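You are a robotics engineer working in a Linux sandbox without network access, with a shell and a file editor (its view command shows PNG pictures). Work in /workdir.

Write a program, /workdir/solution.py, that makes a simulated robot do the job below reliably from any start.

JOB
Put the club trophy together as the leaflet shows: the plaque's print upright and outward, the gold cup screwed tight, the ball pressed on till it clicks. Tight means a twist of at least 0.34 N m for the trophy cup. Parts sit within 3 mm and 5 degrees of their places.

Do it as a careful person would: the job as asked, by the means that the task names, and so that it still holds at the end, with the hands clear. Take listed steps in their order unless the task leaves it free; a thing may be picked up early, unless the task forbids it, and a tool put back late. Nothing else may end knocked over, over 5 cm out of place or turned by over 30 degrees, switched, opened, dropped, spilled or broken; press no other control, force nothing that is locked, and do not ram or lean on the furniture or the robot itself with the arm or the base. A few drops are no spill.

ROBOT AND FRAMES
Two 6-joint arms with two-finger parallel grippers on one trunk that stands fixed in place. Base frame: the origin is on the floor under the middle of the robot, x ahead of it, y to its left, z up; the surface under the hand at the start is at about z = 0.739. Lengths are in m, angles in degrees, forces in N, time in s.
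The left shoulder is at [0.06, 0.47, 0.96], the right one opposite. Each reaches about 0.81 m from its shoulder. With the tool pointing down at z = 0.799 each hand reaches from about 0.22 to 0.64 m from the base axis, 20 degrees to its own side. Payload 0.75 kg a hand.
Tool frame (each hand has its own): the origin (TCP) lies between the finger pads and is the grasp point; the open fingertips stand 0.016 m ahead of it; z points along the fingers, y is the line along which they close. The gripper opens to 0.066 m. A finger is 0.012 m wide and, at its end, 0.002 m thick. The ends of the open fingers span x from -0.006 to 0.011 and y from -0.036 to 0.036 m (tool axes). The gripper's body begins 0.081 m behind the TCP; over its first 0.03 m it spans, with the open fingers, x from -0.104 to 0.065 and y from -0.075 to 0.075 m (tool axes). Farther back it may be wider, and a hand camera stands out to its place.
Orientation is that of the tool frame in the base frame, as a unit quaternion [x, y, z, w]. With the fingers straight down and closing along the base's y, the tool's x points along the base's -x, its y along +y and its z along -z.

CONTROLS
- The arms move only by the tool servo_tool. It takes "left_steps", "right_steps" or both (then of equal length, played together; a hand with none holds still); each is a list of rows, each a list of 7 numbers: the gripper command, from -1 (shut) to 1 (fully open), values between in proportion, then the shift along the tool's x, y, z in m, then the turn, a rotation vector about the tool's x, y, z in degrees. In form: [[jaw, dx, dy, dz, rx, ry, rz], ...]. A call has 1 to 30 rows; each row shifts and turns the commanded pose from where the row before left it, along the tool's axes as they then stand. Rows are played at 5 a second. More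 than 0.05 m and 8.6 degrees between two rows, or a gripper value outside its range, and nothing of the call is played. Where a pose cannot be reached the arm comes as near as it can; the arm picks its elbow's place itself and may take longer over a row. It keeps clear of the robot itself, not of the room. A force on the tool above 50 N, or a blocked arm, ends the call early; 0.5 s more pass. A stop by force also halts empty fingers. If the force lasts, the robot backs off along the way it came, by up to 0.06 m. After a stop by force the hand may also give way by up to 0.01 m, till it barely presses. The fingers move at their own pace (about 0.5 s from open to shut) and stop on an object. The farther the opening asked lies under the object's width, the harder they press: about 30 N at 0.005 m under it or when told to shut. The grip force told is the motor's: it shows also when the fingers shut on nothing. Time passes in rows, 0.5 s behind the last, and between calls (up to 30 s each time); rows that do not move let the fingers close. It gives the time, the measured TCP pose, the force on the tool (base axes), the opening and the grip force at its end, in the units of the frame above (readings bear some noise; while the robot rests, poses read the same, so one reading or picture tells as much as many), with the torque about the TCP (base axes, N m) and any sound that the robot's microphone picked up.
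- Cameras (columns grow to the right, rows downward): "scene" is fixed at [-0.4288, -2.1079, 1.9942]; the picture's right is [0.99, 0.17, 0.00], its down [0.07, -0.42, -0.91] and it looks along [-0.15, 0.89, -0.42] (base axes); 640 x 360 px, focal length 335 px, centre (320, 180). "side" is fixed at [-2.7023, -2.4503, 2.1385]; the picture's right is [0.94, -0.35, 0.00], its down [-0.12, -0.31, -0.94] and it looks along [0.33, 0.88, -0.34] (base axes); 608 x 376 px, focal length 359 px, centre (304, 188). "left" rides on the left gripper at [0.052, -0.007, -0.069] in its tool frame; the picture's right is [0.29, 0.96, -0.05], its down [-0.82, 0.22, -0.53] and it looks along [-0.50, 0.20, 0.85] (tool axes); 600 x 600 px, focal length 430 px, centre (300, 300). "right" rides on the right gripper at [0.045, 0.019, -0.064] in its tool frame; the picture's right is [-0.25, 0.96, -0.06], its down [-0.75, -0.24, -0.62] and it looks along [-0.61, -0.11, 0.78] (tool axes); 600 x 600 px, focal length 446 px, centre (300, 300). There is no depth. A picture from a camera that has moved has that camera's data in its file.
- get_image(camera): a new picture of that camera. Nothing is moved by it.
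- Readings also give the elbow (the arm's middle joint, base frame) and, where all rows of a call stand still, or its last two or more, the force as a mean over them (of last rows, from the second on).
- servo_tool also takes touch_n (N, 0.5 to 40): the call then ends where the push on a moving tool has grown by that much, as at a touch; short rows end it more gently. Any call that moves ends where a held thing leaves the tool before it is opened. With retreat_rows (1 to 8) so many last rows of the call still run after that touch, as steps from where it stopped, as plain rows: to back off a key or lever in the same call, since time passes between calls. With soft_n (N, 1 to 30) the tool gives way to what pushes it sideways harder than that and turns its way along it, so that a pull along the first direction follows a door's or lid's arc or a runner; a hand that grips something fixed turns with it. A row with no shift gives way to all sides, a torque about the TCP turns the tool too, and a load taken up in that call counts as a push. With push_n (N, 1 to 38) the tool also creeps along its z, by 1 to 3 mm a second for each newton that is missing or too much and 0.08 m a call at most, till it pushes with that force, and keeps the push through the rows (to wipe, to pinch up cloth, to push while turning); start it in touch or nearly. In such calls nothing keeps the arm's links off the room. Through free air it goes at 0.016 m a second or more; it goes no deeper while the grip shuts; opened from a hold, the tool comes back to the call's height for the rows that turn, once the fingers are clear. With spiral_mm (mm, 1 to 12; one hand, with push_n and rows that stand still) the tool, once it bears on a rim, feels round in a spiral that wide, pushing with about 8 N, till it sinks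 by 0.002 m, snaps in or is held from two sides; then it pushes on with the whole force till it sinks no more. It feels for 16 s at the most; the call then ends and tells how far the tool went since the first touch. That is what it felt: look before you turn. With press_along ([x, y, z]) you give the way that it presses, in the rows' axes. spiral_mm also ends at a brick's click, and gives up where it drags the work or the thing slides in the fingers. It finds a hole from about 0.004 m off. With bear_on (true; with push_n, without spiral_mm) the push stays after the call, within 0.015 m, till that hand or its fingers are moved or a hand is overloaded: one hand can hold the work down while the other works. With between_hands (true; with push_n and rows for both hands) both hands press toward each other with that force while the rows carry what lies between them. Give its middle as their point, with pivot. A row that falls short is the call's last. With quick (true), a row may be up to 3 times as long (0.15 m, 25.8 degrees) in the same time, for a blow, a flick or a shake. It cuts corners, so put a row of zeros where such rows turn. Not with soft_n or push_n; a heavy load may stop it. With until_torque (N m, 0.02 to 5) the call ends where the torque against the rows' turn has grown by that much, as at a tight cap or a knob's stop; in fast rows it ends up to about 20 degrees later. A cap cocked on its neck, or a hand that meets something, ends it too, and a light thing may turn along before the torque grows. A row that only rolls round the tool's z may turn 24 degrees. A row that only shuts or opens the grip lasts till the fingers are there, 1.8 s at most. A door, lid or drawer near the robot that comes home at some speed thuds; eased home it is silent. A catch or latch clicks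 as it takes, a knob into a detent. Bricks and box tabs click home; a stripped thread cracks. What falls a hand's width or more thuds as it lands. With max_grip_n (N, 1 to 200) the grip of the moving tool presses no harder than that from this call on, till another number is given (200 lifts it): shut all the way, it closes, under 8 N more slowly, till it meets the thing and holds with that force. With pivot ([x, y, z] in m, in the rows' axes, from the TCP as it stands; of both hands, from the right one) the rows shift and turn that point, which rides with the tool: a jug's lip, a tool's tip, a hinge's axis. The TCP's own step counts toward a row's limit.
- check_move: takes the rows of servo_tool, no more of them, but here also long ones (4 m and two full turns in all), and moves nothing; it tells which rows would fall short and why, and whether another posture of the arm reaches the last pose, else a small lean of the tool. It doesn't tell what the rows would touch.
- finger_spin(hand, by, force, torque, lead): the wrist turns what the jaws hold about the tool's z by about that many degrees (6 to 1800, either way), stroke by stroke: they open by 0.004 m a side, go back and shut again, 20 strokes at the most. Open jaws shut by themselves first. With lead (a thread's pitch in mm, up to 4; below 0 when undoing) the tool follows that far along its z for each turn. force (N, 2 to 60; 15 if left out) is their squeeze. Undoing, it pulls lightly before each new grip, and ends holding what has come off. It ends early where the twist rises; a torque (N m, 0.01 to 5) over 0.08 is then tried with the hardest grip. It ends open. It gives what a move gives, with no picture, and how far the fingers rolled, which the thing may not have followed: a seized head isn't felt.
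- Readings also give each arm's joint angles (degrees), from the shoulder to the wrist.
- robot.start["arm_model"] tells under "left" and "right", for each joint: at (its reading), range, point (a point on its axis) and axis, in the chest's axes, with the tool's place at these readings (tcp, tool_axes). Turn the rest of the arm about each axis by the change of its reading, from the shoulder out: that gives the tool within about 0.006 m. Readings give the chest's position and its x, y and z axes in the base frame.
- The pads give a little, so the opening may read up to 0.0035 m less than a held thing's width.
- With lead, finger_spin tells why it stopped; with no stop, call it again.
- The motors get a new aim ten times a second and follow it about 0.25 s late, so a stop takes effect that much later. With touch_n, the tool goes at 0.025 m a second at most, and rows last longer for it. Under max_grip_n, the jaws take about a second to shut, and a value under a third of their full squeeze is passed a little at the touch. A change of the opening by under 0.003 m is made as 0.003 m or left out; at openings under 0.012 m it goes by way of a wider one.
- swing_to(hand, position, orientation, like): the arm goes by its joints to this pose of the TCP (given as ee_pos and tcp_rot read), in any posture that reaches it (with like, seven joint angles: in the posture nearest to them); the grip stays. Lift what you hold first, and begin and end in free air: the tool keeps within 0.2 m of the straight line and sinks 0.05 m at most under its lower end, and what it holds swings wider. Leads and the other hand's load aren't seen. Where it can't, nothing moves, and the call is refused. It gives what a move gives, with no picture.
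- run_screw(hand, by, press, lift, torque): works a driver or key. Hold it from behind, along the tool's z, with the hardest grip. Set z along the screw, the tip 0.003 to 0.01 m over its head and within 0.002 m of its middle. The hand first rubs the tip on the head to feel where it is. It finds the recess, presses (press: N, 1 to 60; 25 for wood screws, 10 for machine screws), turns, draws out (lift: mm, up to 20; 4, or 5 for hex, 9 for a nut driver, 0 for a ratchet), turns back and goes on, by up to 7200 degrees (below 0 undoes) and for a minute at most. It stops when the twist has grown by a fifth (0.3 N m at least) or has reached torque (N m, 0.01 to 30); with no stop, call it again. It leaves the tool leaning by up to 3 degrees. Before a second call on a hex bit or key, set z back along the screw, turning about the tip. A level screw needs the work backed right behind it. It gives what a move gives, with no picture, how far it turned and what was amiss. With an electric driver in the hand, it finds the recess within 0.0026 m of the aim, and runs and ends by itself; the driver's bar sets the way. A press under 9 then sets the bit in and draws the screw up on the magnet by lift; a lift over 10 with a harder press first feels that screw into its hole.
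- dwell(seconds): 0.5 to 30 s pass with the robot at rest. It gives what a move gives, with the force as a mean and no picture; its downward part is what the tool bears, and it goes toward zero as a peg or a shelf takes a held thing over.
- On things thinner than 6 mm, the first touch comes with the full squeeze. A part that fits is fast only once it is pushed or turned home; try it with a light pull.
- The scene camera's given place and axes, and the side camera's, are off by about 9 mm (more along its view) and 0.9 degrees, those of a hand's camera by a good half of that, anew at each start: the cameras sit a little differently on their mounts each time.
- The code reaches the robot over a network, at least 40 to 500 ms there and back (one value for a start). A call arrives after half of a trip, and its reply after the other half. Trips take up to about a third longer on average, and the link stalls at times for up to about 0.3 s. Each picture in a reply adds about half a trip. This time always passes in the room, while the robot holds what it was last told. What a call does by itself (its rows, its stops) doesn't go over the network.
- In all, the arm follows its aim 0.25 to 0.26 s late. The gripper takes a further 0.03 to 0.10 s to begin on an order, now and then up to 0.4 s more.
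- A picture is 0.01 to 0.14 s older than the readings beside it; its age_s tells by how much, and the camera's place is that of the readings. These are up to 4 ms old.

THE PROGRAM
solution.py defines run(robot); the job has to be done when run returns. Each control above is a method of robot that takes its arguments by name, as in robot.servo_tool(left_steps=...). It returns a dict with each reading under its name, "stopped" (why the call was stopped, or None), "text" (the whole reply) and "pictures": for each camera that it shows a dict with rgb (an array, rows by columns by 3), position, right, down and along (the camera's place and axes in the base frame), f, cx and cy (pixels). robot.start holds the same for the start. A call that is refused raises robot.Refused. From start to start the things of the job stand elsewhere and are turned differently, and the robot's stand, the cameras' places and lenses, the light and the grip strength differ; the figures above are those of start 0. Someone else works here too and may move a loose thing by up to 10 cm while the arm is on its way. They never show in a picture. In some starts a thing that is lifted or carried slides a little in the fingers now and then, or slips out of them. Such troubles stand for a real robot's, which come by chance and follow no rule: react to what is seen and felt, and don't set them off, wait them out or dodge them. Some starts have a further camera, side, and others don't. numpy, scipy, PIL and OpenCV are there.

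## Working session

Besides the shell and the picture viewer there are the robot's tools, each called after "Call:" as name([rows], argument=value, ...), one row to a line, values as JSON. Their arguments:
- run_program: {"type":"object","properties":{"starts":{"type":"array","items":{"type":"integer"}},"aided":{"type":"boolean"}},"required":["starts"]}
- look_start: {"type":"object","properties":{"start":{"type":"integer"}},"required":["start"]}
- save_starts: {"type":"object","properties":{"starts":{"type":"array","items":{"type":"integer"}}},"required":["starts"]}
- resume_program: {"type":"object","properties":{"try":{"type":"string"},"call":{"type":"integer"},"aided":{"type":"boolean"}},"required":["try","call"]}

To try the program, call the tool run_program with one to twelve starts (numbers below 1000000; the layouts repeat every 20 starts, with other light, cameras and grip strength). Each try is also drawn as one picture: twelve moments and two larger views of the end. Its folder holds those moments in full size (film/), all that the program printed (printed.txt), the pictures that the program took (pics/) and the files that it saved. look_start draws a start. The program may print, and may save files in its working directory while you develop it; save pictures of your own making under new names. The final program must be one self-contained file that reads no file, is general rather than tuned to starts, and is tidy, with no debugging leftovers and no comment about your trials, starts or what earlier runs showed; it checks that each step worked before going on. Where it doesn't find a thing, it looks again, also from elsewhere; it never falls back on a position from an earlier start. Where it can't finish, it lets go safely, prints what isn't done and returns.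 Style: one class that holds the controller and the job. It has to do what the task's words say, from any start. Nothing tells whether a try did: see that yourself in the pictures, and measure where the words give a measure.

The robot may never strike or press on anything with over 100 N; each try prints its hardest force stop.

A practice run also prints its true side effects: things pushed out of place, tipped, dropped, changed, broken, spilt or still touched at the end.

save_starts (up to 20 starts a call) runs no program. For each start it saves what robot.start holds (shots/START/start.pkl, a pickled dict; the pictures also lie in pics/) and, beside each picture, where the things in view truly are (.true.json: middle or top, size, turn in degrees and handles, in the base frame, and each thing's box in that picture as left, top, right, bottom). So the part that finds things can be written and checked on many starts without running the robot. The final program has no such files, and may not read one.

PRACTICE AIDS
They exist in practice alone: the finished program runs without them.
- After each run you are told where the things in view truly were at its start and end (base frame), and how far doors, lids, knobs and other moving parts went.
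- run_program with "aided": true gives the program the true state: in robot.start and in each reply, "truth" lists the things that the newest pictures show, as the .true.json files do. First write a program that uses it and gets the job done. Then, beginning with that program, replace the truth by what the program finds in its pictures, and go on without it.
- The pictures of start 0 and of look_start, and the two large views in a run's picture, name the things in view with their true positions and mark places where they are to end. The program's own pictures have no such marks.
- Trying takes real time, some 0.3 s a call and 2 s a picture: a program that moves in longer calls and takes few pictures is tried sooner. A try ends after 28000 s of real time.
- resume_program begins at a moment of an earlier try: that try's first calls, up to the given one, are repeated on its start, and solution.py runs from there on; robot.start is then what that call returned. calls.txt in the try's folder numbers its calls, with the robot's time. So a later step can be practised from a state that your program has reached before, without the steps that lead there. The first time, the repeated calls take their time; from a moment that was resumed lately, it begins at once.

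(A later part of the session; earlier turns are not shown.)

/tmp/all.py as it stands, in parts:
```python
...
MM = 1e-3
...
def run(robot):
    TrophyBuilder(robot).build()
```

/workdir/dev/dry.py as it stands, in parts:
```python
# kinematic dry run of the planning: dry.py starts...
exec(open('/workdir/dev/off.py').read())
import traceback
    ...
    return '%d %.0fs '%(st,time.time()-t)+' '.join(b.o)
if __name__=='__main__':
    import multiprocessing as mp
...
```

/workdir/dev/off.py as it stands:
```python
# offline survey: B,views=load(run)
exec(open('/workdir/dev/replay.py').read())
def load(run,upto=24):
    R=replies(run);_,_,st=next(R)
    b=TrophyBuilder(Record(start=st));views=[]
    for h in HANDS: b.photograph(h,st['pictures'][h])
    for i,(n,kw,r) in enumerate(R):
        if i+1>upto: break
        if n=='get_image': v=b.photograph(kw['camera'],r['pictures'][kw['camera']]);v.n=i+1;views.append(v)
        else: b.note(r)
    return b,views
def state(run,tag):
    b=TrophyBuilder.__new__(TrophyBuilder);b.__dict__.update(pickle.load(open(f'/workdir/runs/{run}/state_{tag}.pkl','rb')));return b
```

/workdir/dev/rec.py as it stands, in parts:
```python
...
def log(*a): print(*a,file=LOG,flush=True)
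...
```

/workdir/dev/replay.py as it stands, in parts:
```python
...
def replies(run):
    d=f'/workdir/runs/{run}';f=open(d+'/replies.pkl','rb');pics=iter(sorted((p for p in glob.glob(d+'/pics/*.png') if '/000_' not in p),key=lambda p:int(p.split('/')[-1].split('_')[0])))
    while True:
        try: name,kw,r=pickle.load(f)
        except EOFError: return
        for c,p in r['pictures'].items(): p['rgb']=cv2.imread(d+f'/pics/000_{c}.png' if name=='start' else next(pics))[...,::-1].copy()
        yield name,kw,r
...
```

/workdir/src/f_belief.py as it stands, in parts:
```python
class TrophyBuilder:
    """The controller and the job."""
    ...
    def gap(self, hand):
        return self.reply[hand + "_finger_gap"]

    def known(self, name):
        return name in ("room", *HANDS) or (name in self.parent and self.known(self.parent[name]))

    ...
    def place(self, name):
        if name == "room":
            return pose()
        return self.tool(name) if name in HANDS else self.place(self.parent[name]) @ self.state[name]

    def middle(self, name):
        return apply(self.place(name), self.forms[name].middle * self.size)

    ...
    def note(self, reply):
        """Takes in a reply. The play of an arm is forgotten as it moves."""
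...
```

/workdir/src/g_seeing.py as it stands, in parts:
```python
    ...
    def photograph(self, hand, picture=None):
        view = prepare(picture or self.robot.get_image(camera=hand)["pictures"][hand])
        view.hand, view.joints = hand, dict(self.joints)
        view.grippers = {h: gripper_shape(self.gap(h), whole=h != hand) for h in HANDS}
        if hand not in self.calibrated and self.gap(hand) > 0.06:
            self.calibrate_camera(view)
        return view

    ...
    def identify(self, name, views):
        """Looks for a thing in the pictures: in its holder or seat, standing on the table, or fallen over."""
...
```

Call:
run_program(starts=[20,21,23,27,28,34], aided=true)

```text
start 20: the program ran to its end; ended at 952 s after 399 calls; force stops 0; side effects: none; picture: runs/026_start20/film.png
truly, at the start (base frame, m): trophy base middle [0.543, 0.0, 0.798], turned -161.0 degrees; model cue middle [0.555, -0.18, 0.826], turned -86.0 degrees; model cue middle [0.559, -0.233, 0.826], turned -86.0 degrees; trophy column middle [0.395, 0.108, 0.768], turned 140.0 degrees; marble disc middle [0.466, 0.137, 0.745], turned 81.0 degrees; plaque middle [0.427, -0.211, 0.768], turned -86.0 degrees; trophy cup middle [0.538, 0.235, 0.768], turned 8.0 degrees; ball finial middle [0.424, -0.089, 0.753], turned 99.0 degrees; trophy leaflet middle [0.709, 0.254, 0.867], turned -87.0 degrees
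truly, at the end (base frame, m): trophy base middle [0.395, -0.09, 0.798], turned -159.0 degrees; trophy column middle [0.172, -0.069, 0.075], turned -69.0 degrees; plaque middle [0.379, -0.187, 0.753], turned -159.0 degrees; trophy cup middle [0.538, 0.235, 0.768], turned 8.0 degrees; ball finial middle [0.405, -0.31, 0.753], turned 123.0 degrees
plaque: the plaque isn't where it was
plaque: the plaque isn't where it was
plaque: no hand can take the plaque
plaque: no hand can take the plaque
plaque: no hand can take the plaque
plaque: no hand can take the plaque
plaque: no hand can take the plaque
plaque: no hand can take the plaque
plaque: no hand can take the plaque
plaque: no hand can take the plaque
plaque: the plaque isn't where it was
plaque: the plaque isn't where it was
plaque: the plaque isn't where it was
plaque: the plaque isn't where it was
plaque: the plaque isn't where it was
plaque: no hand can take the plaque
plaque: no hand can take the plaque
plaque: no hand can take the plaque
plaque: the plaque isn't where it was
plaque: the plaque isn't where it was
plaque: the plaque isn't where it was
column: the column isn't where it was
can't find the column
Not done: column, disc, cup, ball, first cue, second cue

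start 21: the program ran to its end; ended at 372 s after 162 calls; force stops 0; side effects: tr plaque on the floor; tr plaque was dropped, not set down; picture: runs/026_start21/film.png
truly, at the start (base frame, m): trophy base middle [0.357, -0.201, 0.797], turned -112.0 degrees; model cue middle [0.433, -0.325, 0.827], turned -94.0 degrees; model cue middle [0.428, -0.383, 0.827], turned -94.0 degrees; trophy column middle [0.386, 0.24, 0.763], turned 86.0 degrees; marble disc middle [0.363, 0.141, 0.738], turned -35.0 degrees; plaque middle [0.301, -0.344, 0.763], turned -94.0 degrees; trophy cup middle [0.403, 0.001, 0.763], turned -138.0 degrees; ball finial middle [0.405, -0.498, 0.752], turned -44.0 degrees; trophy leaflet middle [0.667, 0.069, 0.859], turned -94.0 degrees; wiring chart middle [0.617, -0.362, 0.859], turned 86.0 degrees
truly, at the end (base frame, m): trophy base middle [0.304, -0.09, 0.797], turned -113.0 degrees; model cue middle [0.433, -0.325, 0.827], turned -94.0 degrees; model cue middle [0.428, -0.383, 0.827], turned -94.0 degrees; trophy column middle [0.386, 0.24, 0.763], turned 86.0 degrees; marble disc middle [0.363, 0.141, 0.738], turned -35.0 degrees; plaque middle [0.057, -0.317, -0.006], turned -112.0 degrees; trophy cup middle [0.403, 0.001, 0.763], turned -138.0 degrees; ball finial middle [0.405, -0.498, 0.752], turned -44.0 degrees
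base: the base isn't where it was
plaque: the plaque isn't where it was
plaque: the plaque isn't where it was
plaque: the plaque isn't where it was
plaque: the plaque isn't where it was
plaque: no hand can take the plaque
plaque: the plaque isn't where it was
plaque: no hand can take the plaque
plaque: no hand can take the plaque
plaque: no hand can take the plaque
plaque: no hand can take the plaque
plaque: no hand can take the plaque
plaque: no hand can take the plaque
plaque: no hand can take the plaque
plaque: no hand can take the plaque
plaque: no hand can take the plaque
plaque: no hand can take the plaque
plaque: no hand can take the plaque
plaque: no hand can take the plaque
plaque: no hand can take the plaque
plaque: no hand can take the plaque
plaque: no hand can take the plaque
plaque: no hand can take the plaque
plaque: no hand can take the plaque
Not done: plaque, column, disc, cup, ball, first cue, second cue

start 23: the program ran to its end; ended at 1461 s after 732 calls; force stops 0; side effects: none; picture: runs/026_start23/film.png
truly, at the start (base frame, m): trophy base middle [0.353, 0.09, 0.795], turned 13.0 degrees; model cue middle [0.411, -0.259, 0.824], turned -85.0 degrees; model cue middle [0.415, -0.313, 0.824], turned -85.0 degrees; trophy column middle [0.306, -0.186, 0.764], turned -160.0 degrees; marble disc middle [0.259, 0.184, 0.74], turned -132.0 degrees; plaque middle [0.283, -0.295, 0.764], turned -85.0 degrees; trophy cup middle [0.329, -0.048, 0.764], turned 8.0 degrees; ball finial middle [0.332, -0.401, 0.754], turned -35.0 degrees; trophy leaflet middle [0.55, 0.187, 0.861], turned -77.0 degrees; wiring chart middle [0.598, -0.262, 0.861], turned 95.0 degrees
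truly, at the end (base frame, m): trophy base middle [0.293, 0.069, 0.795], turned -6.0 degrees; model cue middle [0.286, 0.103, 0.855], turned -86.0 degrees; model cue middle [0.309, 0.118, 0.855], turned 30.0 degrees; trophy column middle [0.292, 0.06, 0.804], turned 102.0 degrees; marble disc middle [0.292, 0.06, 0.84], turned 148.0 degrees; plaque middle [0.286, 0.013, 0.764], turned -6.0 degrees; trophy cup middle [0.292, 0.06, 0.875], turned -60.0 degrees; ball finial middle [0.292, 0.06, 0.917], turned -26.0 degrees; trophy leaflet middle [0.55, 0.187, 0.861], turned -77.0 degrees; wiring chart middle [0.598, -0.262, 0.861], turned 95.0 degrees
plaque: the plaque isn't where it was
column: the column isn't where it was
disc: the disc isn't where it was
cup: the cup isn't where it was
ball: the ball isn't where it was
first cue: the first cue isn't where it was
second cue: the second cue isn't where it was
The trophy is put together.

start 27: the program ran to its end; ended at 1338 s after 659 calls; force stops 0; side effects: tr ball on the floor; picture: runs/026_start27/film.png
truly, at the start (base frame, m): trophy base middle [0.432, 0.017, 0.796], turned -90.0 degrees; model cue middle [0.55, -0.209, 0.826], turned -85.0 degrees; model cue middle [0.554, -0.265, 0.826], turned -85.0 degrees; trophy column middle [0.412, 0.186, 0.764], turned -46.0 degrees; marble disc middle [0.335, 0.192, 0.739], turned -89.0 degrees; plaque middle [0.422, -0.245, 0.764], turned -85.0 degrees; trophy cup middle [0.406, 0.346, 0.764], turned 2.0 degrees; ball finial middle [0.489, -0.269, 0.753], turned -51.0 degrees
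truly, at the end (base frame, m): trophy base middle [0.384, -0.063, 0.796], turned -91.0 degrees; model cue middle [0.55, -0.209, 0.826], turned -85.0 degrees; model cue middle [0.554, -0.265, 0.826], turned -85.0 degrees; trophy column middle [0.374, -0.063, 0.805], turned 156.0 degrees; marble disc middle [0.375, -0.062, 0.842], turned -46.0 degrees; plaque middle [0.325, -0.062, 0.764], turned -91.0 degrees; trophy cup middle [0.374, -0.062, 0.879], turned 42.0 degrees
plaque: the plaque isn't where it was
plaque: the plaque doesn't go in
column: the column isn't where it was
disc: the disc isn't where it was
cup: the cup isn't where it was
ball: the ball isn't where it was
can't find the ball
Not done: ball, first cue, second cue

start 28: the program ran to its end; ended at 1383 s after 621 calls; force stops 0; side effects: tr plaque on the floor; tr plaque was dropped, not set down; picture: runs/026_start28/film.png
truly, at the start (base frame, m): trophy base middle [0.397, -0.069, 0.797], turned -113.0 degrees; model cue middle [0.52, -0.257, 0.824], turned -94.0 degrees; model cue middle [0.516, -0.31, 0.824], turned -94.0 degrees; trophy column middle [0.458, 0.092, 0.766], turned -27.0 degrees; marble disc middle [0.413, 0.189, 0.743], turned -52.0 degrees; plaque middle [0.388, -0.272, 0.766], turned -94.0 degrees; trophy cup middle [0.569, 0.063, 0.766], turned -103.0 degrees; ball finial middle [0.335, -0.279, 0.753], turned -34.0 degrees; trophy leaflet middle [0.723, 0.158, 0.867], turned -95.0 degrees
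truly, at the end (base frame, m): trophy base middle [0.374, -0.073, 0.797], turned -114.0 degrees; model cue middle [0.408, -0.075, 0.855], turned 142.0 degrees; model cue middle [0.522, -0.023, 0.742], turned -30.0 degrees; trophy column middle [0.366, -0.069, 0.805], turned -120.0 degrees; marble disc middle [0.366, -0.068, 0.84], turned 42.0 degrees; plaque middle [0.134, -0.109, -0.001], turned -128.0 degrees; trophy cup middle [0.366, -0.069, 0.875], turned -176.0 degrees; ball finial middle [0.366, -0.069, 0.915], turned -48.0 degrees
plaque: the plaque isn't where it was
column: the column isn't where it was
disc: the disc isn't where it was
cup: the cup isn't where it was
ball: the ball isn't where it was
first cue: the first cue isn't where it was
first cue: no hand can take the first cue
first cue: no hand can take the first cue
first cue: no hand can take the first cue
first cue: no hand can take the first cue
second cue: the second cue isn't where it was
second cue: no hand can take the second cue
second cue: no hand can take the second cue
second cue: no hand can take the second cue
second cue: no hand can take the second cue
second cue: no hand can take the second cue
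second cue: no hand can take the second cue
second cue: no hand can take the second cue
second cue: no hand can take the second cue
second cue: no hand can take the second cue
second cue: no hand can take the second cue
Not done: second cue

start 34: the program ran to its end; ended at 1668 s after 707 calls; force stops 0; side effects: none; picture: runs/026_start34/film.png
truly, at the start (base frame, m): trophy base middle [0.362, -0.022, 0.801], turned 15.0 degrees; model cue middle [0.421, -0.255, 0.828], turned -91.0 degrees; model cue middle [0.421, -0.308, 0.828], turned -91.0 degrees; trophy column middle [0.242, 0.314, 0.771], turned 77.0 degrees; marble disc middle [0.424, 0.226, 0.747], turned -100.0 degrees; plaque middle [0.291, -0.276, 0.771], turned -91.0 degrees; trophy cup middle [0.407, 0.096, 0.771], turned 137.0 degrees; ball finial middle [0.379, -0.294, 0.76], turned 24.0 degrees; trophy leaflet middle [0.62, 0.146, 0.868], turned -91.0 degrees; wiring chart middle [0.607, -0.275, 0.868], turned 89.0 degrees
truly, at the end (base frame, m): trophy base middle [0.324, -0.036, 0.801], turned 10.0 degrees; model cue middle [0.308, -0.007, 0.859], turned -77.0 degrees; model cue middle [0.326, 0.014, 0.859], turned -111.0 degrees; trophy column middle [0.326, -0.045, 0.809], turned -5.0 degrees; marble disc middle [0.325, -0.044, 0.844], turned 34.0 degrees; plaque middle [0.319, -0.174, 0.744], turned -2.0 degrees; trophy cup middle [0.326, -0.045, 0.879], turned 78.0 degrees; ball finial middle [0.325, -0.044, 0.919], turned 117.0 degrees
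plaque: the plaque isn't where it was
column: the column isn't where it was
disc: the disc isn't where it was
cup: the cup isn't where it was
ball: the ball isn't where it was
first cue: the first cue isn't where it was
second cue: the second cue isn't where it was
The trophy is put together.
```

```bash
cd /workdir; sed -n '/DROP plaque/,/pick column/p' runs/026_start34/log.txt | grep -v "glide\|settle" | cut -c1-150
```

```text
61 == DROP plaque [ 283. -236.  824.] gap 0.0
61 XX insert RuntimeError("the plaque isn't where it was") < _travel travel follow lose
68 == identify plaque t 190 cpu 53
68 == found? plaque base [333. -90. 762.] [ 0.05 -0.04  1.  ]
68 == seated plaque t 190 cpu 54
71 look right  bas(0.7 s0.71 d1.0) pla(0.7 s0.58 d4.6) 
71 == seated? plaque True [-0.7 1.8 -10.5 | 2.7 0.7 0.9]
71 == pick column left cost 0.0 tilt 10 [-0. -0. 39.] at [235. 315. 770.] up 1.00 t 202 cpu 55
```

```bash
cd /workdir && for s in 28 20; do sed -n '/DROP plaque/,/pick column/p' runs/026_start$s/log.txt | grep -v "glide\|settle\|identify\|no hand" | cut -c1-130 | tail -22; echo; done; grep get_image runs/026_start34/calls.txt | awk '$1>60 && $1<72{print $1}' | tr '\n' ' ';  python dev/pics.py 026_start34 4 320 $(grep get_image runs/026_start34/calls.txt | awk '$1>60 && $1<72{print $1}') -f
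```

```text
61 == DROP plaque [ 289. -108.  862.] gap 0.0
61 XX insert RuntimeError("the plaque isn't where it was") < _travel travel follow lose
68 == found? plaque base [328. -50. 763.] [ 0.05 -0.09  0.99]
68 == seated plaque t 172 cpu 59
70 look left  bas(0.7 s0.67 d1.1) pla(-0.8 s0.51 d0.0) 
72 look right  bas(0.6 s0.65 d1.6) pla(0.7 s0.57 d5.1) 
74 look right  bas(0.7 s0.65 d1.2) pla(0.8 s0.62 d4.2!) 
74 == seated? plaque True [1.7 -0.8 -8.6 | 2.6 2.9 4.1]
74 == pick column left cost 0.1 tilt 20 [ 1.  0. 39.] at [459.  91. 768.] up 1.00 t 193 cpu 61

265 look right  bas(0.7 s0.64 d0.2) pla(-0.5 s0.00 d0.0) 
265 == read_print t 621 cpu 126
265 XX read_print RuntimeError("the plaque isn't where it was") < require lose
271 == found? plaque base [375. -36. 769.] [-0.02  0.02  1.  ]
271 == seated plaque t 633 cpu 128
273 look left  bas(0.6 s0.74 d0.4) pla(-1.0 s0.50 d0.0) 
275 look right  bas(0.7 s0.58 d0.2) pla(-0.8 s0.45 d0.0) 
277 look left  bas(0.6 s0.67 d0.5) pla(-0.9 s0.51 d0.0) 
277 XX seated RuntimeError("the plaque isn't where it was") < lose
284 == found? plaque base [383. -39. 761.] [-0.01 -0.02  1.  ]
284 == seated plaque t 667 cpu 132
286 look left  bas(0.7 s0.74 d0.4) pla(-0.8 s0.43 d0.0) 
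288 look left  bas(0.7 s0.73 d0.2) pla(-0.7 s0.49 d0.0) 
290 look right  bas(0.6 s0.68 d0.3) pla(0.1 s0.92 d9.4) 
290 XX seated RuntimeError("the plaque isn't where it was") < lose
296 == found? plaque base [383. -34. 771.] [ 0.09 -0.02  1.  ]
296 == seated plaque t 700 cpu 136
298 look left  bas(0.5 s0.75 d1.0) pla(-0.9 s0.52 d0.0) 
301 look left  bas(0.7 s0.77 d0.5) pla(0.9 s0.61 d8.7!) 
303 look left  bas(0.6 s0.69 d0.4) pla(0.8 s0.64 d3.4!) 
303 == seated? plaque True [-2.3 -1.6 -4.2 | 2.6 -0.6 -0.2]
303 == pick column left cost 0.1 tilt 30 [ 1.  1. 39.] at [400. 107. 769.] up 1.00 t 722 cpu 138

64 66 68 71 
```

View /tmp/m.png

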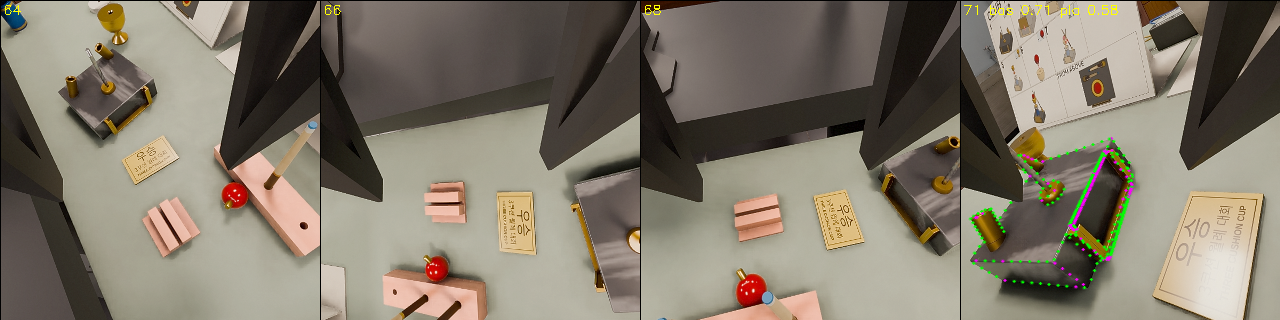

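```bash
cd /workdir && cat > dev/drops.sh <<'EOF'
for d in /workdir/runs/$1*; do echo $(basename $d); grep "DROP\|found?\|XX\|hand_over\|show_print\|put_down\|== pick" $d/log.txt | sed -n '/DROP/,$p' | grep -v "_travel travel follow lose" | sed 's/ t [0-9]* cpu.*//;s/RuntimeError//;s/== //;s/ gap.*//;s/ at \[.*//;s/\. / /g;s/  */ /g;s/isn.t where it was/lost/;s/(.no hand can take.*/NOHAND/' | cut -c1-70 | head -${2:-30} | tr '\n' ';'; echo; done
EOF
sh dev/drops.sh 026_start20 16; sh dev/drops.sh 026_start21 26; sh dev/drops.sh 026_start28 60 | sed 's/.*DROP first/DROP first/' | cut -c1-1100; grep -h "DROP" runs/026*/log.txt | sed 's/.*DROP //;s/ gap.*//' | tr '\n' ';'
```

```text
026_start20
89 DROP plaque [ 420 -149 913.];96 found? plaque room [ 431 -146 775.] [-0.14 -0.18 0.97];98 XX read_print ("the plaque lost") < require lose;104 found? plaque room [ 441 -134 752.] [ 0.05 -0.14 0.99];110 XX NOHAND;116 XX NOHAND;122 XX NOHAND;128 XX NOHAND;134 XX NOHAND;140 XX NOHAND;146 XX NOHAND;152 XX NOHAND;158 XX read_print ("the plaque lost") < require lose;164 found? plaque base [382 -39 753.] [ 0.02 -0.09 1 ];171 XX seated ("the plaque lost") < lose;177 found? plaque room [375 -37 768.] [-0.02 -0.01 1 ];
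026_start21
70 DROP plaque [ 225 -119 950.];77 found? plaque room [ 270 -145 747.] [-0.21 -0.14 0.97];81 XX read_print ("the plaque lost") < require lose;87 found? plaque room [ 299 -160 746.] [-0.03 -0.06 1 ];89 XX read_print ("the plaque lost") < require lose;95 found? plaque base [251 -69 746.] [ 0.02 -0 1 ];101 XX seated ("the plaque lost") < lose;107 found? plaque room [319 -28 750.] [0.03 0.06 1 ];114 XX NOHAND;120 XX read_print ("the plaque lost") < require lose;126 found? plaque room [195 255 729.] [ 0.85 -0.06 -0.52];128 XX NOHAND;130 XX NOHAND;132 XX NOHAND;134 XX NOHAND;136 XX NOHAND;138 XX NOHAND;140 XX NOHAND;142 XX NOHAND;144 XX NOHAND;146 XX NOHAND;148 XX NOHAND;150 XX NOHAND;152 XX NOHAND;154 XX NOHAND;156 XX NOHAND;
026_start28
DROP first cue [ 455 -179 893.];514 found? first cue room [ 480 -279 742.] [-0.32 -0.95 -0.05];514 XX NOHAND;514 XX NOHAND;520 found? first cue room [ 479 -279 742.] [-0.31 -0.95 -0.04];520 XX NOHAND;520 XX NOHAND;526 found? first cue room [ 479 -279 742.] [-0.32 -0.95 -0.04];526 pick first cue right cost 2.7 tilt 70 [ -5 0 103.];571 pick second cue right cost 0.1 tilt 30 [ 0 0 146.];587 DROP second cue [ 444 -163 937.];595 found? second cue room [525 -22 742.] [ 0.49 0.87 -0.02];595 XX NOHAND;595 XX NOHAND;601 found? second cue room [524 -22 742.] [ 0.49 0.87 -0.03];601 XX NOHAND;601 XX NOHAND;607 found? second cue room [524 -22 742.] [ 0.49 0.87 -0.03];607 XX NOHAND;607 XX NOHAND;613 found? second cue room [524 -23 742.] [ 0.49 0.87 -0.04];613 XX NOHAND;613 XX NOHAND;619 found? second cue room [524 -23 742.] [ 0.49 0.87 -0.03];619 XX NOHAND;619 XX NOHAND;
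plaque [ 420. -149.  913.];column [374.  35. 844.];plaque [ 225. -119.  950.];plaque [297. -77. 876.];column [299. -15. 919.];disc [254. 177. 827.];cup [313. -42. 828.];ball [ 340. -148.  966.];first cue [ 402.   62. 1012.];second cue [ 390. -232.  951.];plaque [ 320. -156.  832.];column [425. 102. 850.];disc [356. 158. 791.];cup [452. 224. 845.];ball [ 353. -151.  993.];plaque [ 289. -108.  862.];column [382. -62. 914.];disc [419.  33. 890.];cup [556.  54. 810.];ball [ 334. -209.  885.];first cue [ 455. -179.  893.];second cue [ 444. -163.  937.];plaque [ 283. -236.  824.];column [299.  43. 900.];disc [417. 176. 845.];cup [369.  23. 929.];ball [ 330. -167.  876.];first cue [362.  15. 928.];second cue [400.  -8. 948.];
```

```bash
cd /workdir && cat > dev/refind.py <<'EOF'
# refind.py [-v] [part] run...: replays the search after each practice drop
import sys;A=sys.argv[1:]
exec(open('/workdir/dev/off.py').read())
import re
V='-v' in A;ONLY=[a for a in A if not a[0].isdigit() and a!='-v']
def cases(run):
    L=open(f'/workdir/runs/{run}/log.txt').read()
    want={int(m[1]):m[2] for m in re.finditer(r'^(\d+) == DROP (.*?) \[',L,re.M) if not ONLY or m[2].split()[-1] in ONLY}
    b=None
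    for i,(n,kw,r) in enumerate(replies(run)):
        if b is None:
            if i>max(want,default=0): return
            if i in want and os.path.exists(f'/workdir/runs/{run}/state_{i}.pkl'): b=state(run,i);name=want[i];views=[];tr=[];at=i;b.__dict__.setdefault('offered',set())
        elif n=='get_image':
            views.append(b.photograph(kw['camera'],r['pictures'][kw['camera']]));views[-1].n=i
            tr+=[t for t in r.get('truth') or [] if name.split()[-1] in t['name']]
            if len(views)==3: yield at,b,name,views,tr;b=None
        else: b.note(r)
_l=locate;LAST=[]
def locate(*a,**k):
    f=_l(*a,**k);LAST.append(f.support if f else 0);return f
def one(run):
  out=[]
  for at,b,name,views,tr in cases(run):
    t=time.time();txt=[]
    err=lambda:min([norm(b.middle(name)-x['centre'])/MM for x in tr],default=-1)
    def measure(v,n,stale=False):
        LAST.clear();r=TrophyBuilder.measure(b,v,n,stale);txt.append('%.1f/%.2f'%(r,max(LAST,default=0)));txt.append('e%.0f'%err());return r
    def suppose(*a): txt.append('|');TrophyBuilder.suppose(b,*a)
    b.measure=measure;b.suppose=suppose;b.identify(name,views)
    out.append('%s %d %s %.0fs '%(run,at,name,time.time()-t)+('%s err %.0f up %.2f'%(b.parent[name],err(),b.place(name)[2,2]) if b.known(name) else 'none %s'%[(x['centre'],x['tilt']) for x in tr[-1:]]))
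    if V: out[-1]+='\n   '+' | '.join(' '.join(h.split()[::2]+h.split()[-1:]) for h in ' '.join(txt).split('|') if len(h.split())>2)
  return '\n'.join(out)
if __name__=='__main__':
    import multiprocessing as mp
    runs=[d.split('/')[-1] for a in A if a[0].isdigit() for d in sorted(glob.glob(f'/workdir/runs/{a}*'))]
    for r in mp.Pool(2).imap(one,runs): print(r,flush=True)
EOF
python dev/refind.py -v 026 | cut -c1-260
```

```text
026_start20 89 plaque 12s room err 5 up 0.07
   -0.8/0.52 -0.8/0.42 -0.8/0.54 e60 | -0.6/0.49 0.6/0.59 0.4/0.56 e150 | 0.7/0.83 0.0/0.00 -0.3/0.34 e401 | 0.7/0.60 -0.7/0.48 -0.7/0.28 e104 | 0.2/0.84 -0.7/0.50 -1.0/0.46 e200 | 0.7/0.83 0.0/0.00 -0.3/0.35 e393 | 0.6/0.56 -1.0/0.52 0.0/0.00 e163 | 0.4/0.94 
026_start20 318 column 3s none [([0.172, -0.069, 0.075], 0)]
   -1.0/0.21 -0.7/0.21 -1.0/0.27 e766
026_start21 70 plaque 6s room err 809 up 0.95
   0.0/0.00 -0.5/0.26 0.0/0.00 e806 | -0.7/0.41 0.9/0.68 0.6/0.58 e827 | 1.0/0.65 -1.0/0.23 -0.9/0.54 e852 | 1.0/0.58 1.0/0.58 0.5/0.55 e809
026_start23 64 plaque 5s room err 7 up 1.00
   0.0/0.00 -0.9/0.37 0.0/0.00 e237 | 1.0/0.58 0.3/0.68 -0.6/0.47 e76 | 1.0/0.88 1.0/0.89 1.0/0.76 e6
026_start23 137 column 2s room err 7 up 0.00
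   -1.0/0.21 -1.0/0.20 -1.0/0.16 e190 | 1.0/0.80 0.7/0.81 1.0/0.69 e6
026_start23 194 disc 1s room err 7 up 1.00
   -1.0/0.32 -1.0/0.27 0.0/0.00 e155 | 1.0/0.75 1.0/0.78 1.0/0.73 e7
026_start23 247 cup 6s room err 6 up -1.00
   -0.5/0.27 -1.0/0.17 -0.9/0.19 e231 | 1.0/0.86 0.2/0.83 0.0/0.00 e8 | 0.1/0.61 0.0/0.00 0.0/0.00 e423 | 0.3/0.64 -1.0/0.21 0.0/0.00 e13 | 0.6/0.62 -0.5/0.31 -0.4/0.26 e179
026_start23 508 ball 0s room err 10 up 1.00
   0.0/0.00 0.0/0.00 0.0/0.00 e275 | 1.0/0.95 1.0/0.97 1.0/0.93 e10
026_start23 592 first cue 7s room err 6 up -0.05
   0.0/0.00 0.0/0.00 -0.2/0.40 e57 | 0.0/0.00 0.0/0.00 0.0/0.00 e52 | -0.3/0.25 0.0/0.00 -0.4/0.18 e217 | 1.0/0.75 0.9/0.64 0.9/0.70 e7
026_start23 687 second cue 8s room err 5 up -0.03
   -1.0/0.17 -0.9/0.12 -0.9/0.08 e186 | -1.0/0.32 -0.6/0.39 -1.0/0.06 e233 | -0.2/0.00 0.0/0.00 0.0/0.00 e282 | 0.0/0.00 0.0/0.00 -0.2/0.40 e28 | 1.0/0.68 1.0/0.69 0.7/0.83 e6
026_start27 62 plaque 1s base err 100 up 1.00
   -0.8/0.48 -0.6/0.49 -0.8/0.49 e117 | 0.8/0.61 0.8/0.79 0.7/0.57 e100
026_start27 229 column 3s room err 7 up 0.00
   -0.8/0.23 -1.0/0.17 -0.3/0.30 e208 | 1.0/0.63 1.0/0.65 1.0/0.57 e6
026_start27 289 disc 0s room err 6 up 1.00
   -0.3/0.25 0.0/0.00 0.0/0.00 e252 | 1.0/0.79 1.0/0.71 1.0/0.77 e6
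026_start27 338 cup 25s none [([0.423, 0.258, 0.756], 81)]
   0.0/0.00 0.0/0.00 0.0/0.00 e352 | 1.0/0.71 -1.0/0.53 1.0/0.60 e6 | 1.0/0.62 1.0/0.71 -1.0/0.53 e6 | 1.0/0.61 1.0/0.70 -1.0/0.51 e6 | 1.0/0.70 -1.0/0.53 1.0/0.60 e6 | 1.0/0.71 -1.0/0.53 1.0/0.60 e6
026_start27 580 ball 1s none [([0.703, -0.188, 0.007], 66)]
   -1.0/0.41 -0.3/0.31 -0.2/0.30 e985
026_start28 61 plaque 1s base err 793 up 0.99
   0.2/0.79 -0.9/0.28 0.2/0.74 e821 | 0.9/0.66 0.8/0.58 -0.6/0.39 e793
026_start28 88 column 9s room err 3 up -0.67
   -1.0/0.26 -1.0/0.23 -1.0/0.20 e49 | 0.2/0.47 -0.5/0.13 -0.4/0.27 e99 | 0.7/0.59 -0.7/0.10 -0.9/0.17 e129 | 1.0/0.76 1.0/0.67 1.0/0.72 e3
026_start28 164 disc 1s room err 2 up 1.00
   -0.9/0.33 -0.9/0.30 -0.5/0.17 e148 | 1.0/0.78 1.0/0.77 1.0/0.80 e2
026_start28 214 cup 4s room err 2 up 0.15
   0.0/0.00 0.0/0.00 0.0/0.00 e252 | 1.0/0.67 1.0/0.64 1.0/0.67 e2
026_start28 437 ball 0s room err 7 up 1.00
   0.0/0.00 -0.5/0.25 0.0/0.00 e223 | 1.0/0.97 1.0/0.85 1.0/0.82 e7
026_start28 507 first cue 8s room err 4 up -0.03
   -1.0/0.11 0.5/0.56 -1.0/0.26 e48 | 0.0/0.00 0.0/0.00 0.0/0.00 e53 | -1.0/0.16 -0.9/0.14 -0.7/0.14 e246 | 0.9/0.70 1.0/0.71 0.9/0.71 e4
026_start28 587 second cue 9s room err 3 up -0.03
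   -0.9/0.07 -1.0/0.28 -0.5/0.28 e216 | -0.5/0.10 -1.0/0.26 -0.3/0.36 e261 | -0.3/0.11 -0.4/0.10 0.0/0.00 e308 | -0.9/0.18 -0.9/0.18 -1.0/0.20 e31 | 0.8/0.75 1.0/0.75 1.0/0.85 e3
026_start34 61 plaque 7s room err 87 up 1.00
   -1.0/0.55 -0.8/0.34 -0.8/0.49 e108 | 0.6/0.64 1.0/0.64 -0.9/0.53 e87 | 1.0/0.57 -0.9/0.54 -0.7/0.45 e184 | 1.0/0.70 -1.0/0.33 1.0/0.55 e87 | 1.0/0.62 0.6/0.62 0.9/0.63 e87
026_start34 86 column 5s none [([0.226, 0.258, 0.761], 90)]
   -1.0/0.13 -1.0/0.21 -1.0/0.19 e319 | 0.8/0.78 0.0/0.00 0.0/0.00 e5 | 0.8/0.77 0.0/0.00 0.0/0.00 e8 | 0.8/0.77 0.0/0.00 0.0/0.00 e12 | 0.8/0.77 0.0/0.00 0.0/0.00 e9 | 0.8/0.59 0.0/0.00 0.0/0.00 e11 | 0.7/0.64 -0.5/0.04 -0.9/0.04 e106 | 0.8/0.78 0.0/0.00 0.0/
026_start34 173 disc 0s room err 6 up 1.00
   -0.4/0.70 0.0/0.00 0.0/0.00 e264 | 1.0/0.80 1.0/0.77 1.0/0.82 e6
026_start34 228 cup 5s room err 4 up 0.15
   -0.9/0.21 -0.9/0.17 -1.0/0.19 e182 | 1.0/0.67 1.0/0.64 1.0/0.74 e4
026_start34 492 ball 1s room err 6 up 1.00
   -0.3/0.37 -0.3/0.66 -1.0/0.47 e238 | 0.7/0.93 0.8/0.91 0.8/0.87 e6
026_start34 590 first cue 7s room err 5 up -0.04
   0.0/0.00 0.0/0.00 0.0/0.00 e56 | 0.0/0.00 0.0/0.00 0.0/0.00 e51 | -0.9/0.18 -0.5/0.17 -0.8/0.07 e176 | 0.3/0.90 -1.0/0.24 0.0/0.00 e202 | 1.0/0.70 1.0/0.73 1.0/0.73 e6
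026_start34 664 second cue 8s room err 5 up -0.03
   0.0/0.00 0.0/0.00 0.0/0.00 e271 | 0.0/0.00 0.0/0.00 0.0/0.00 e320 | 0.0/0.00 0.0/0.00 0.0/0.00 e370 | -0.9/0.18 -0.8/0.13 -0.7/0.12 e29 | 1.0/0.81 0.8/0.71 1.0/0.82 e5
```

```bash
cd /workdir && python - <<'EOF'
import re,glob,numpy as np
T=''.join(open(f).read() for f in glob.glob('/workdir/runs/02[34]_*/log.txt'))
for n in 'pla bas col dis cup bal fir sec'.split():
    v=np.array([(float(a),float(b)) for a,b in re.findall(n+r'\((-?[\d.]+) s([\d.]+)',T)])
    print(n,len(v),np.percentile(v[:,1],[1,3,10,25,50]).round(2),'neg',v[v[:,0]<0][:8].tolist())
EOF
python dev/pics.py 026_start20 3 330 $(grep get_image runs/026_start20/calls.txt | awk '$1>89 && $1<97{print $1}'); cp /tmp/m.png /tmp/m1.png; python dev/pics.py 026_start28 3 330 $(grep get_image runs/026_start28/calls.txt | awk '$1>587 && $1<596{print $1}'); python -c "
import cv2,numpy as np
cv2.imwrite('/tmp/m.png',np.vstack([cv2.imread('/tmp/m1.png'),cv2.imread('/tmp/m.png')]))"
```

```text
pla 413 [0.57 0.62 0.67 0.71 0.78] neg [[-0.9, 0.49], [-0.9, 0.52], [-0.9, 0.5]]
bas 927 [0.56 0.58 0.62 0.65 0.69] neg [[-0.4, 0.11]]
col 356 [0.58 0.6  0.64 0.67 0.71] neg [[-1.0, 0.45]]
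dis 330 [0.47 0.52 0.58 0.65 0.76] neg [[-0.7, 0.5], [-0.7, 0.45], [-0.7, 0.48], [-0.8, 0.5], [-0.7, 0.47], [-0.7, 0.47], [-1.0, 0.1]]
cup 559 [0.49 0.55 0.6  0.67 0.76] neg [[-1.0, 0.49], [-0.9, 0.53], [-0.7, 0.55], [-0.9, 0.54], [-0.8, 0.48], [-0.8, 0.5], [-0.8, 0.53], [-0.8, 0.46]]
bal 411 [0.56 0.63 0.67 0.72 0.79] neg [[-0.3, 0.51], [-0.7, 0.53], [-0.6, 0.54], [-0.6, 0.53]]
fir 206 [0.56 0.6  0.66 0.71 0.78] neg []
sec 175 [0.6  0.62 0.7  0.75 0.79] neg []
```

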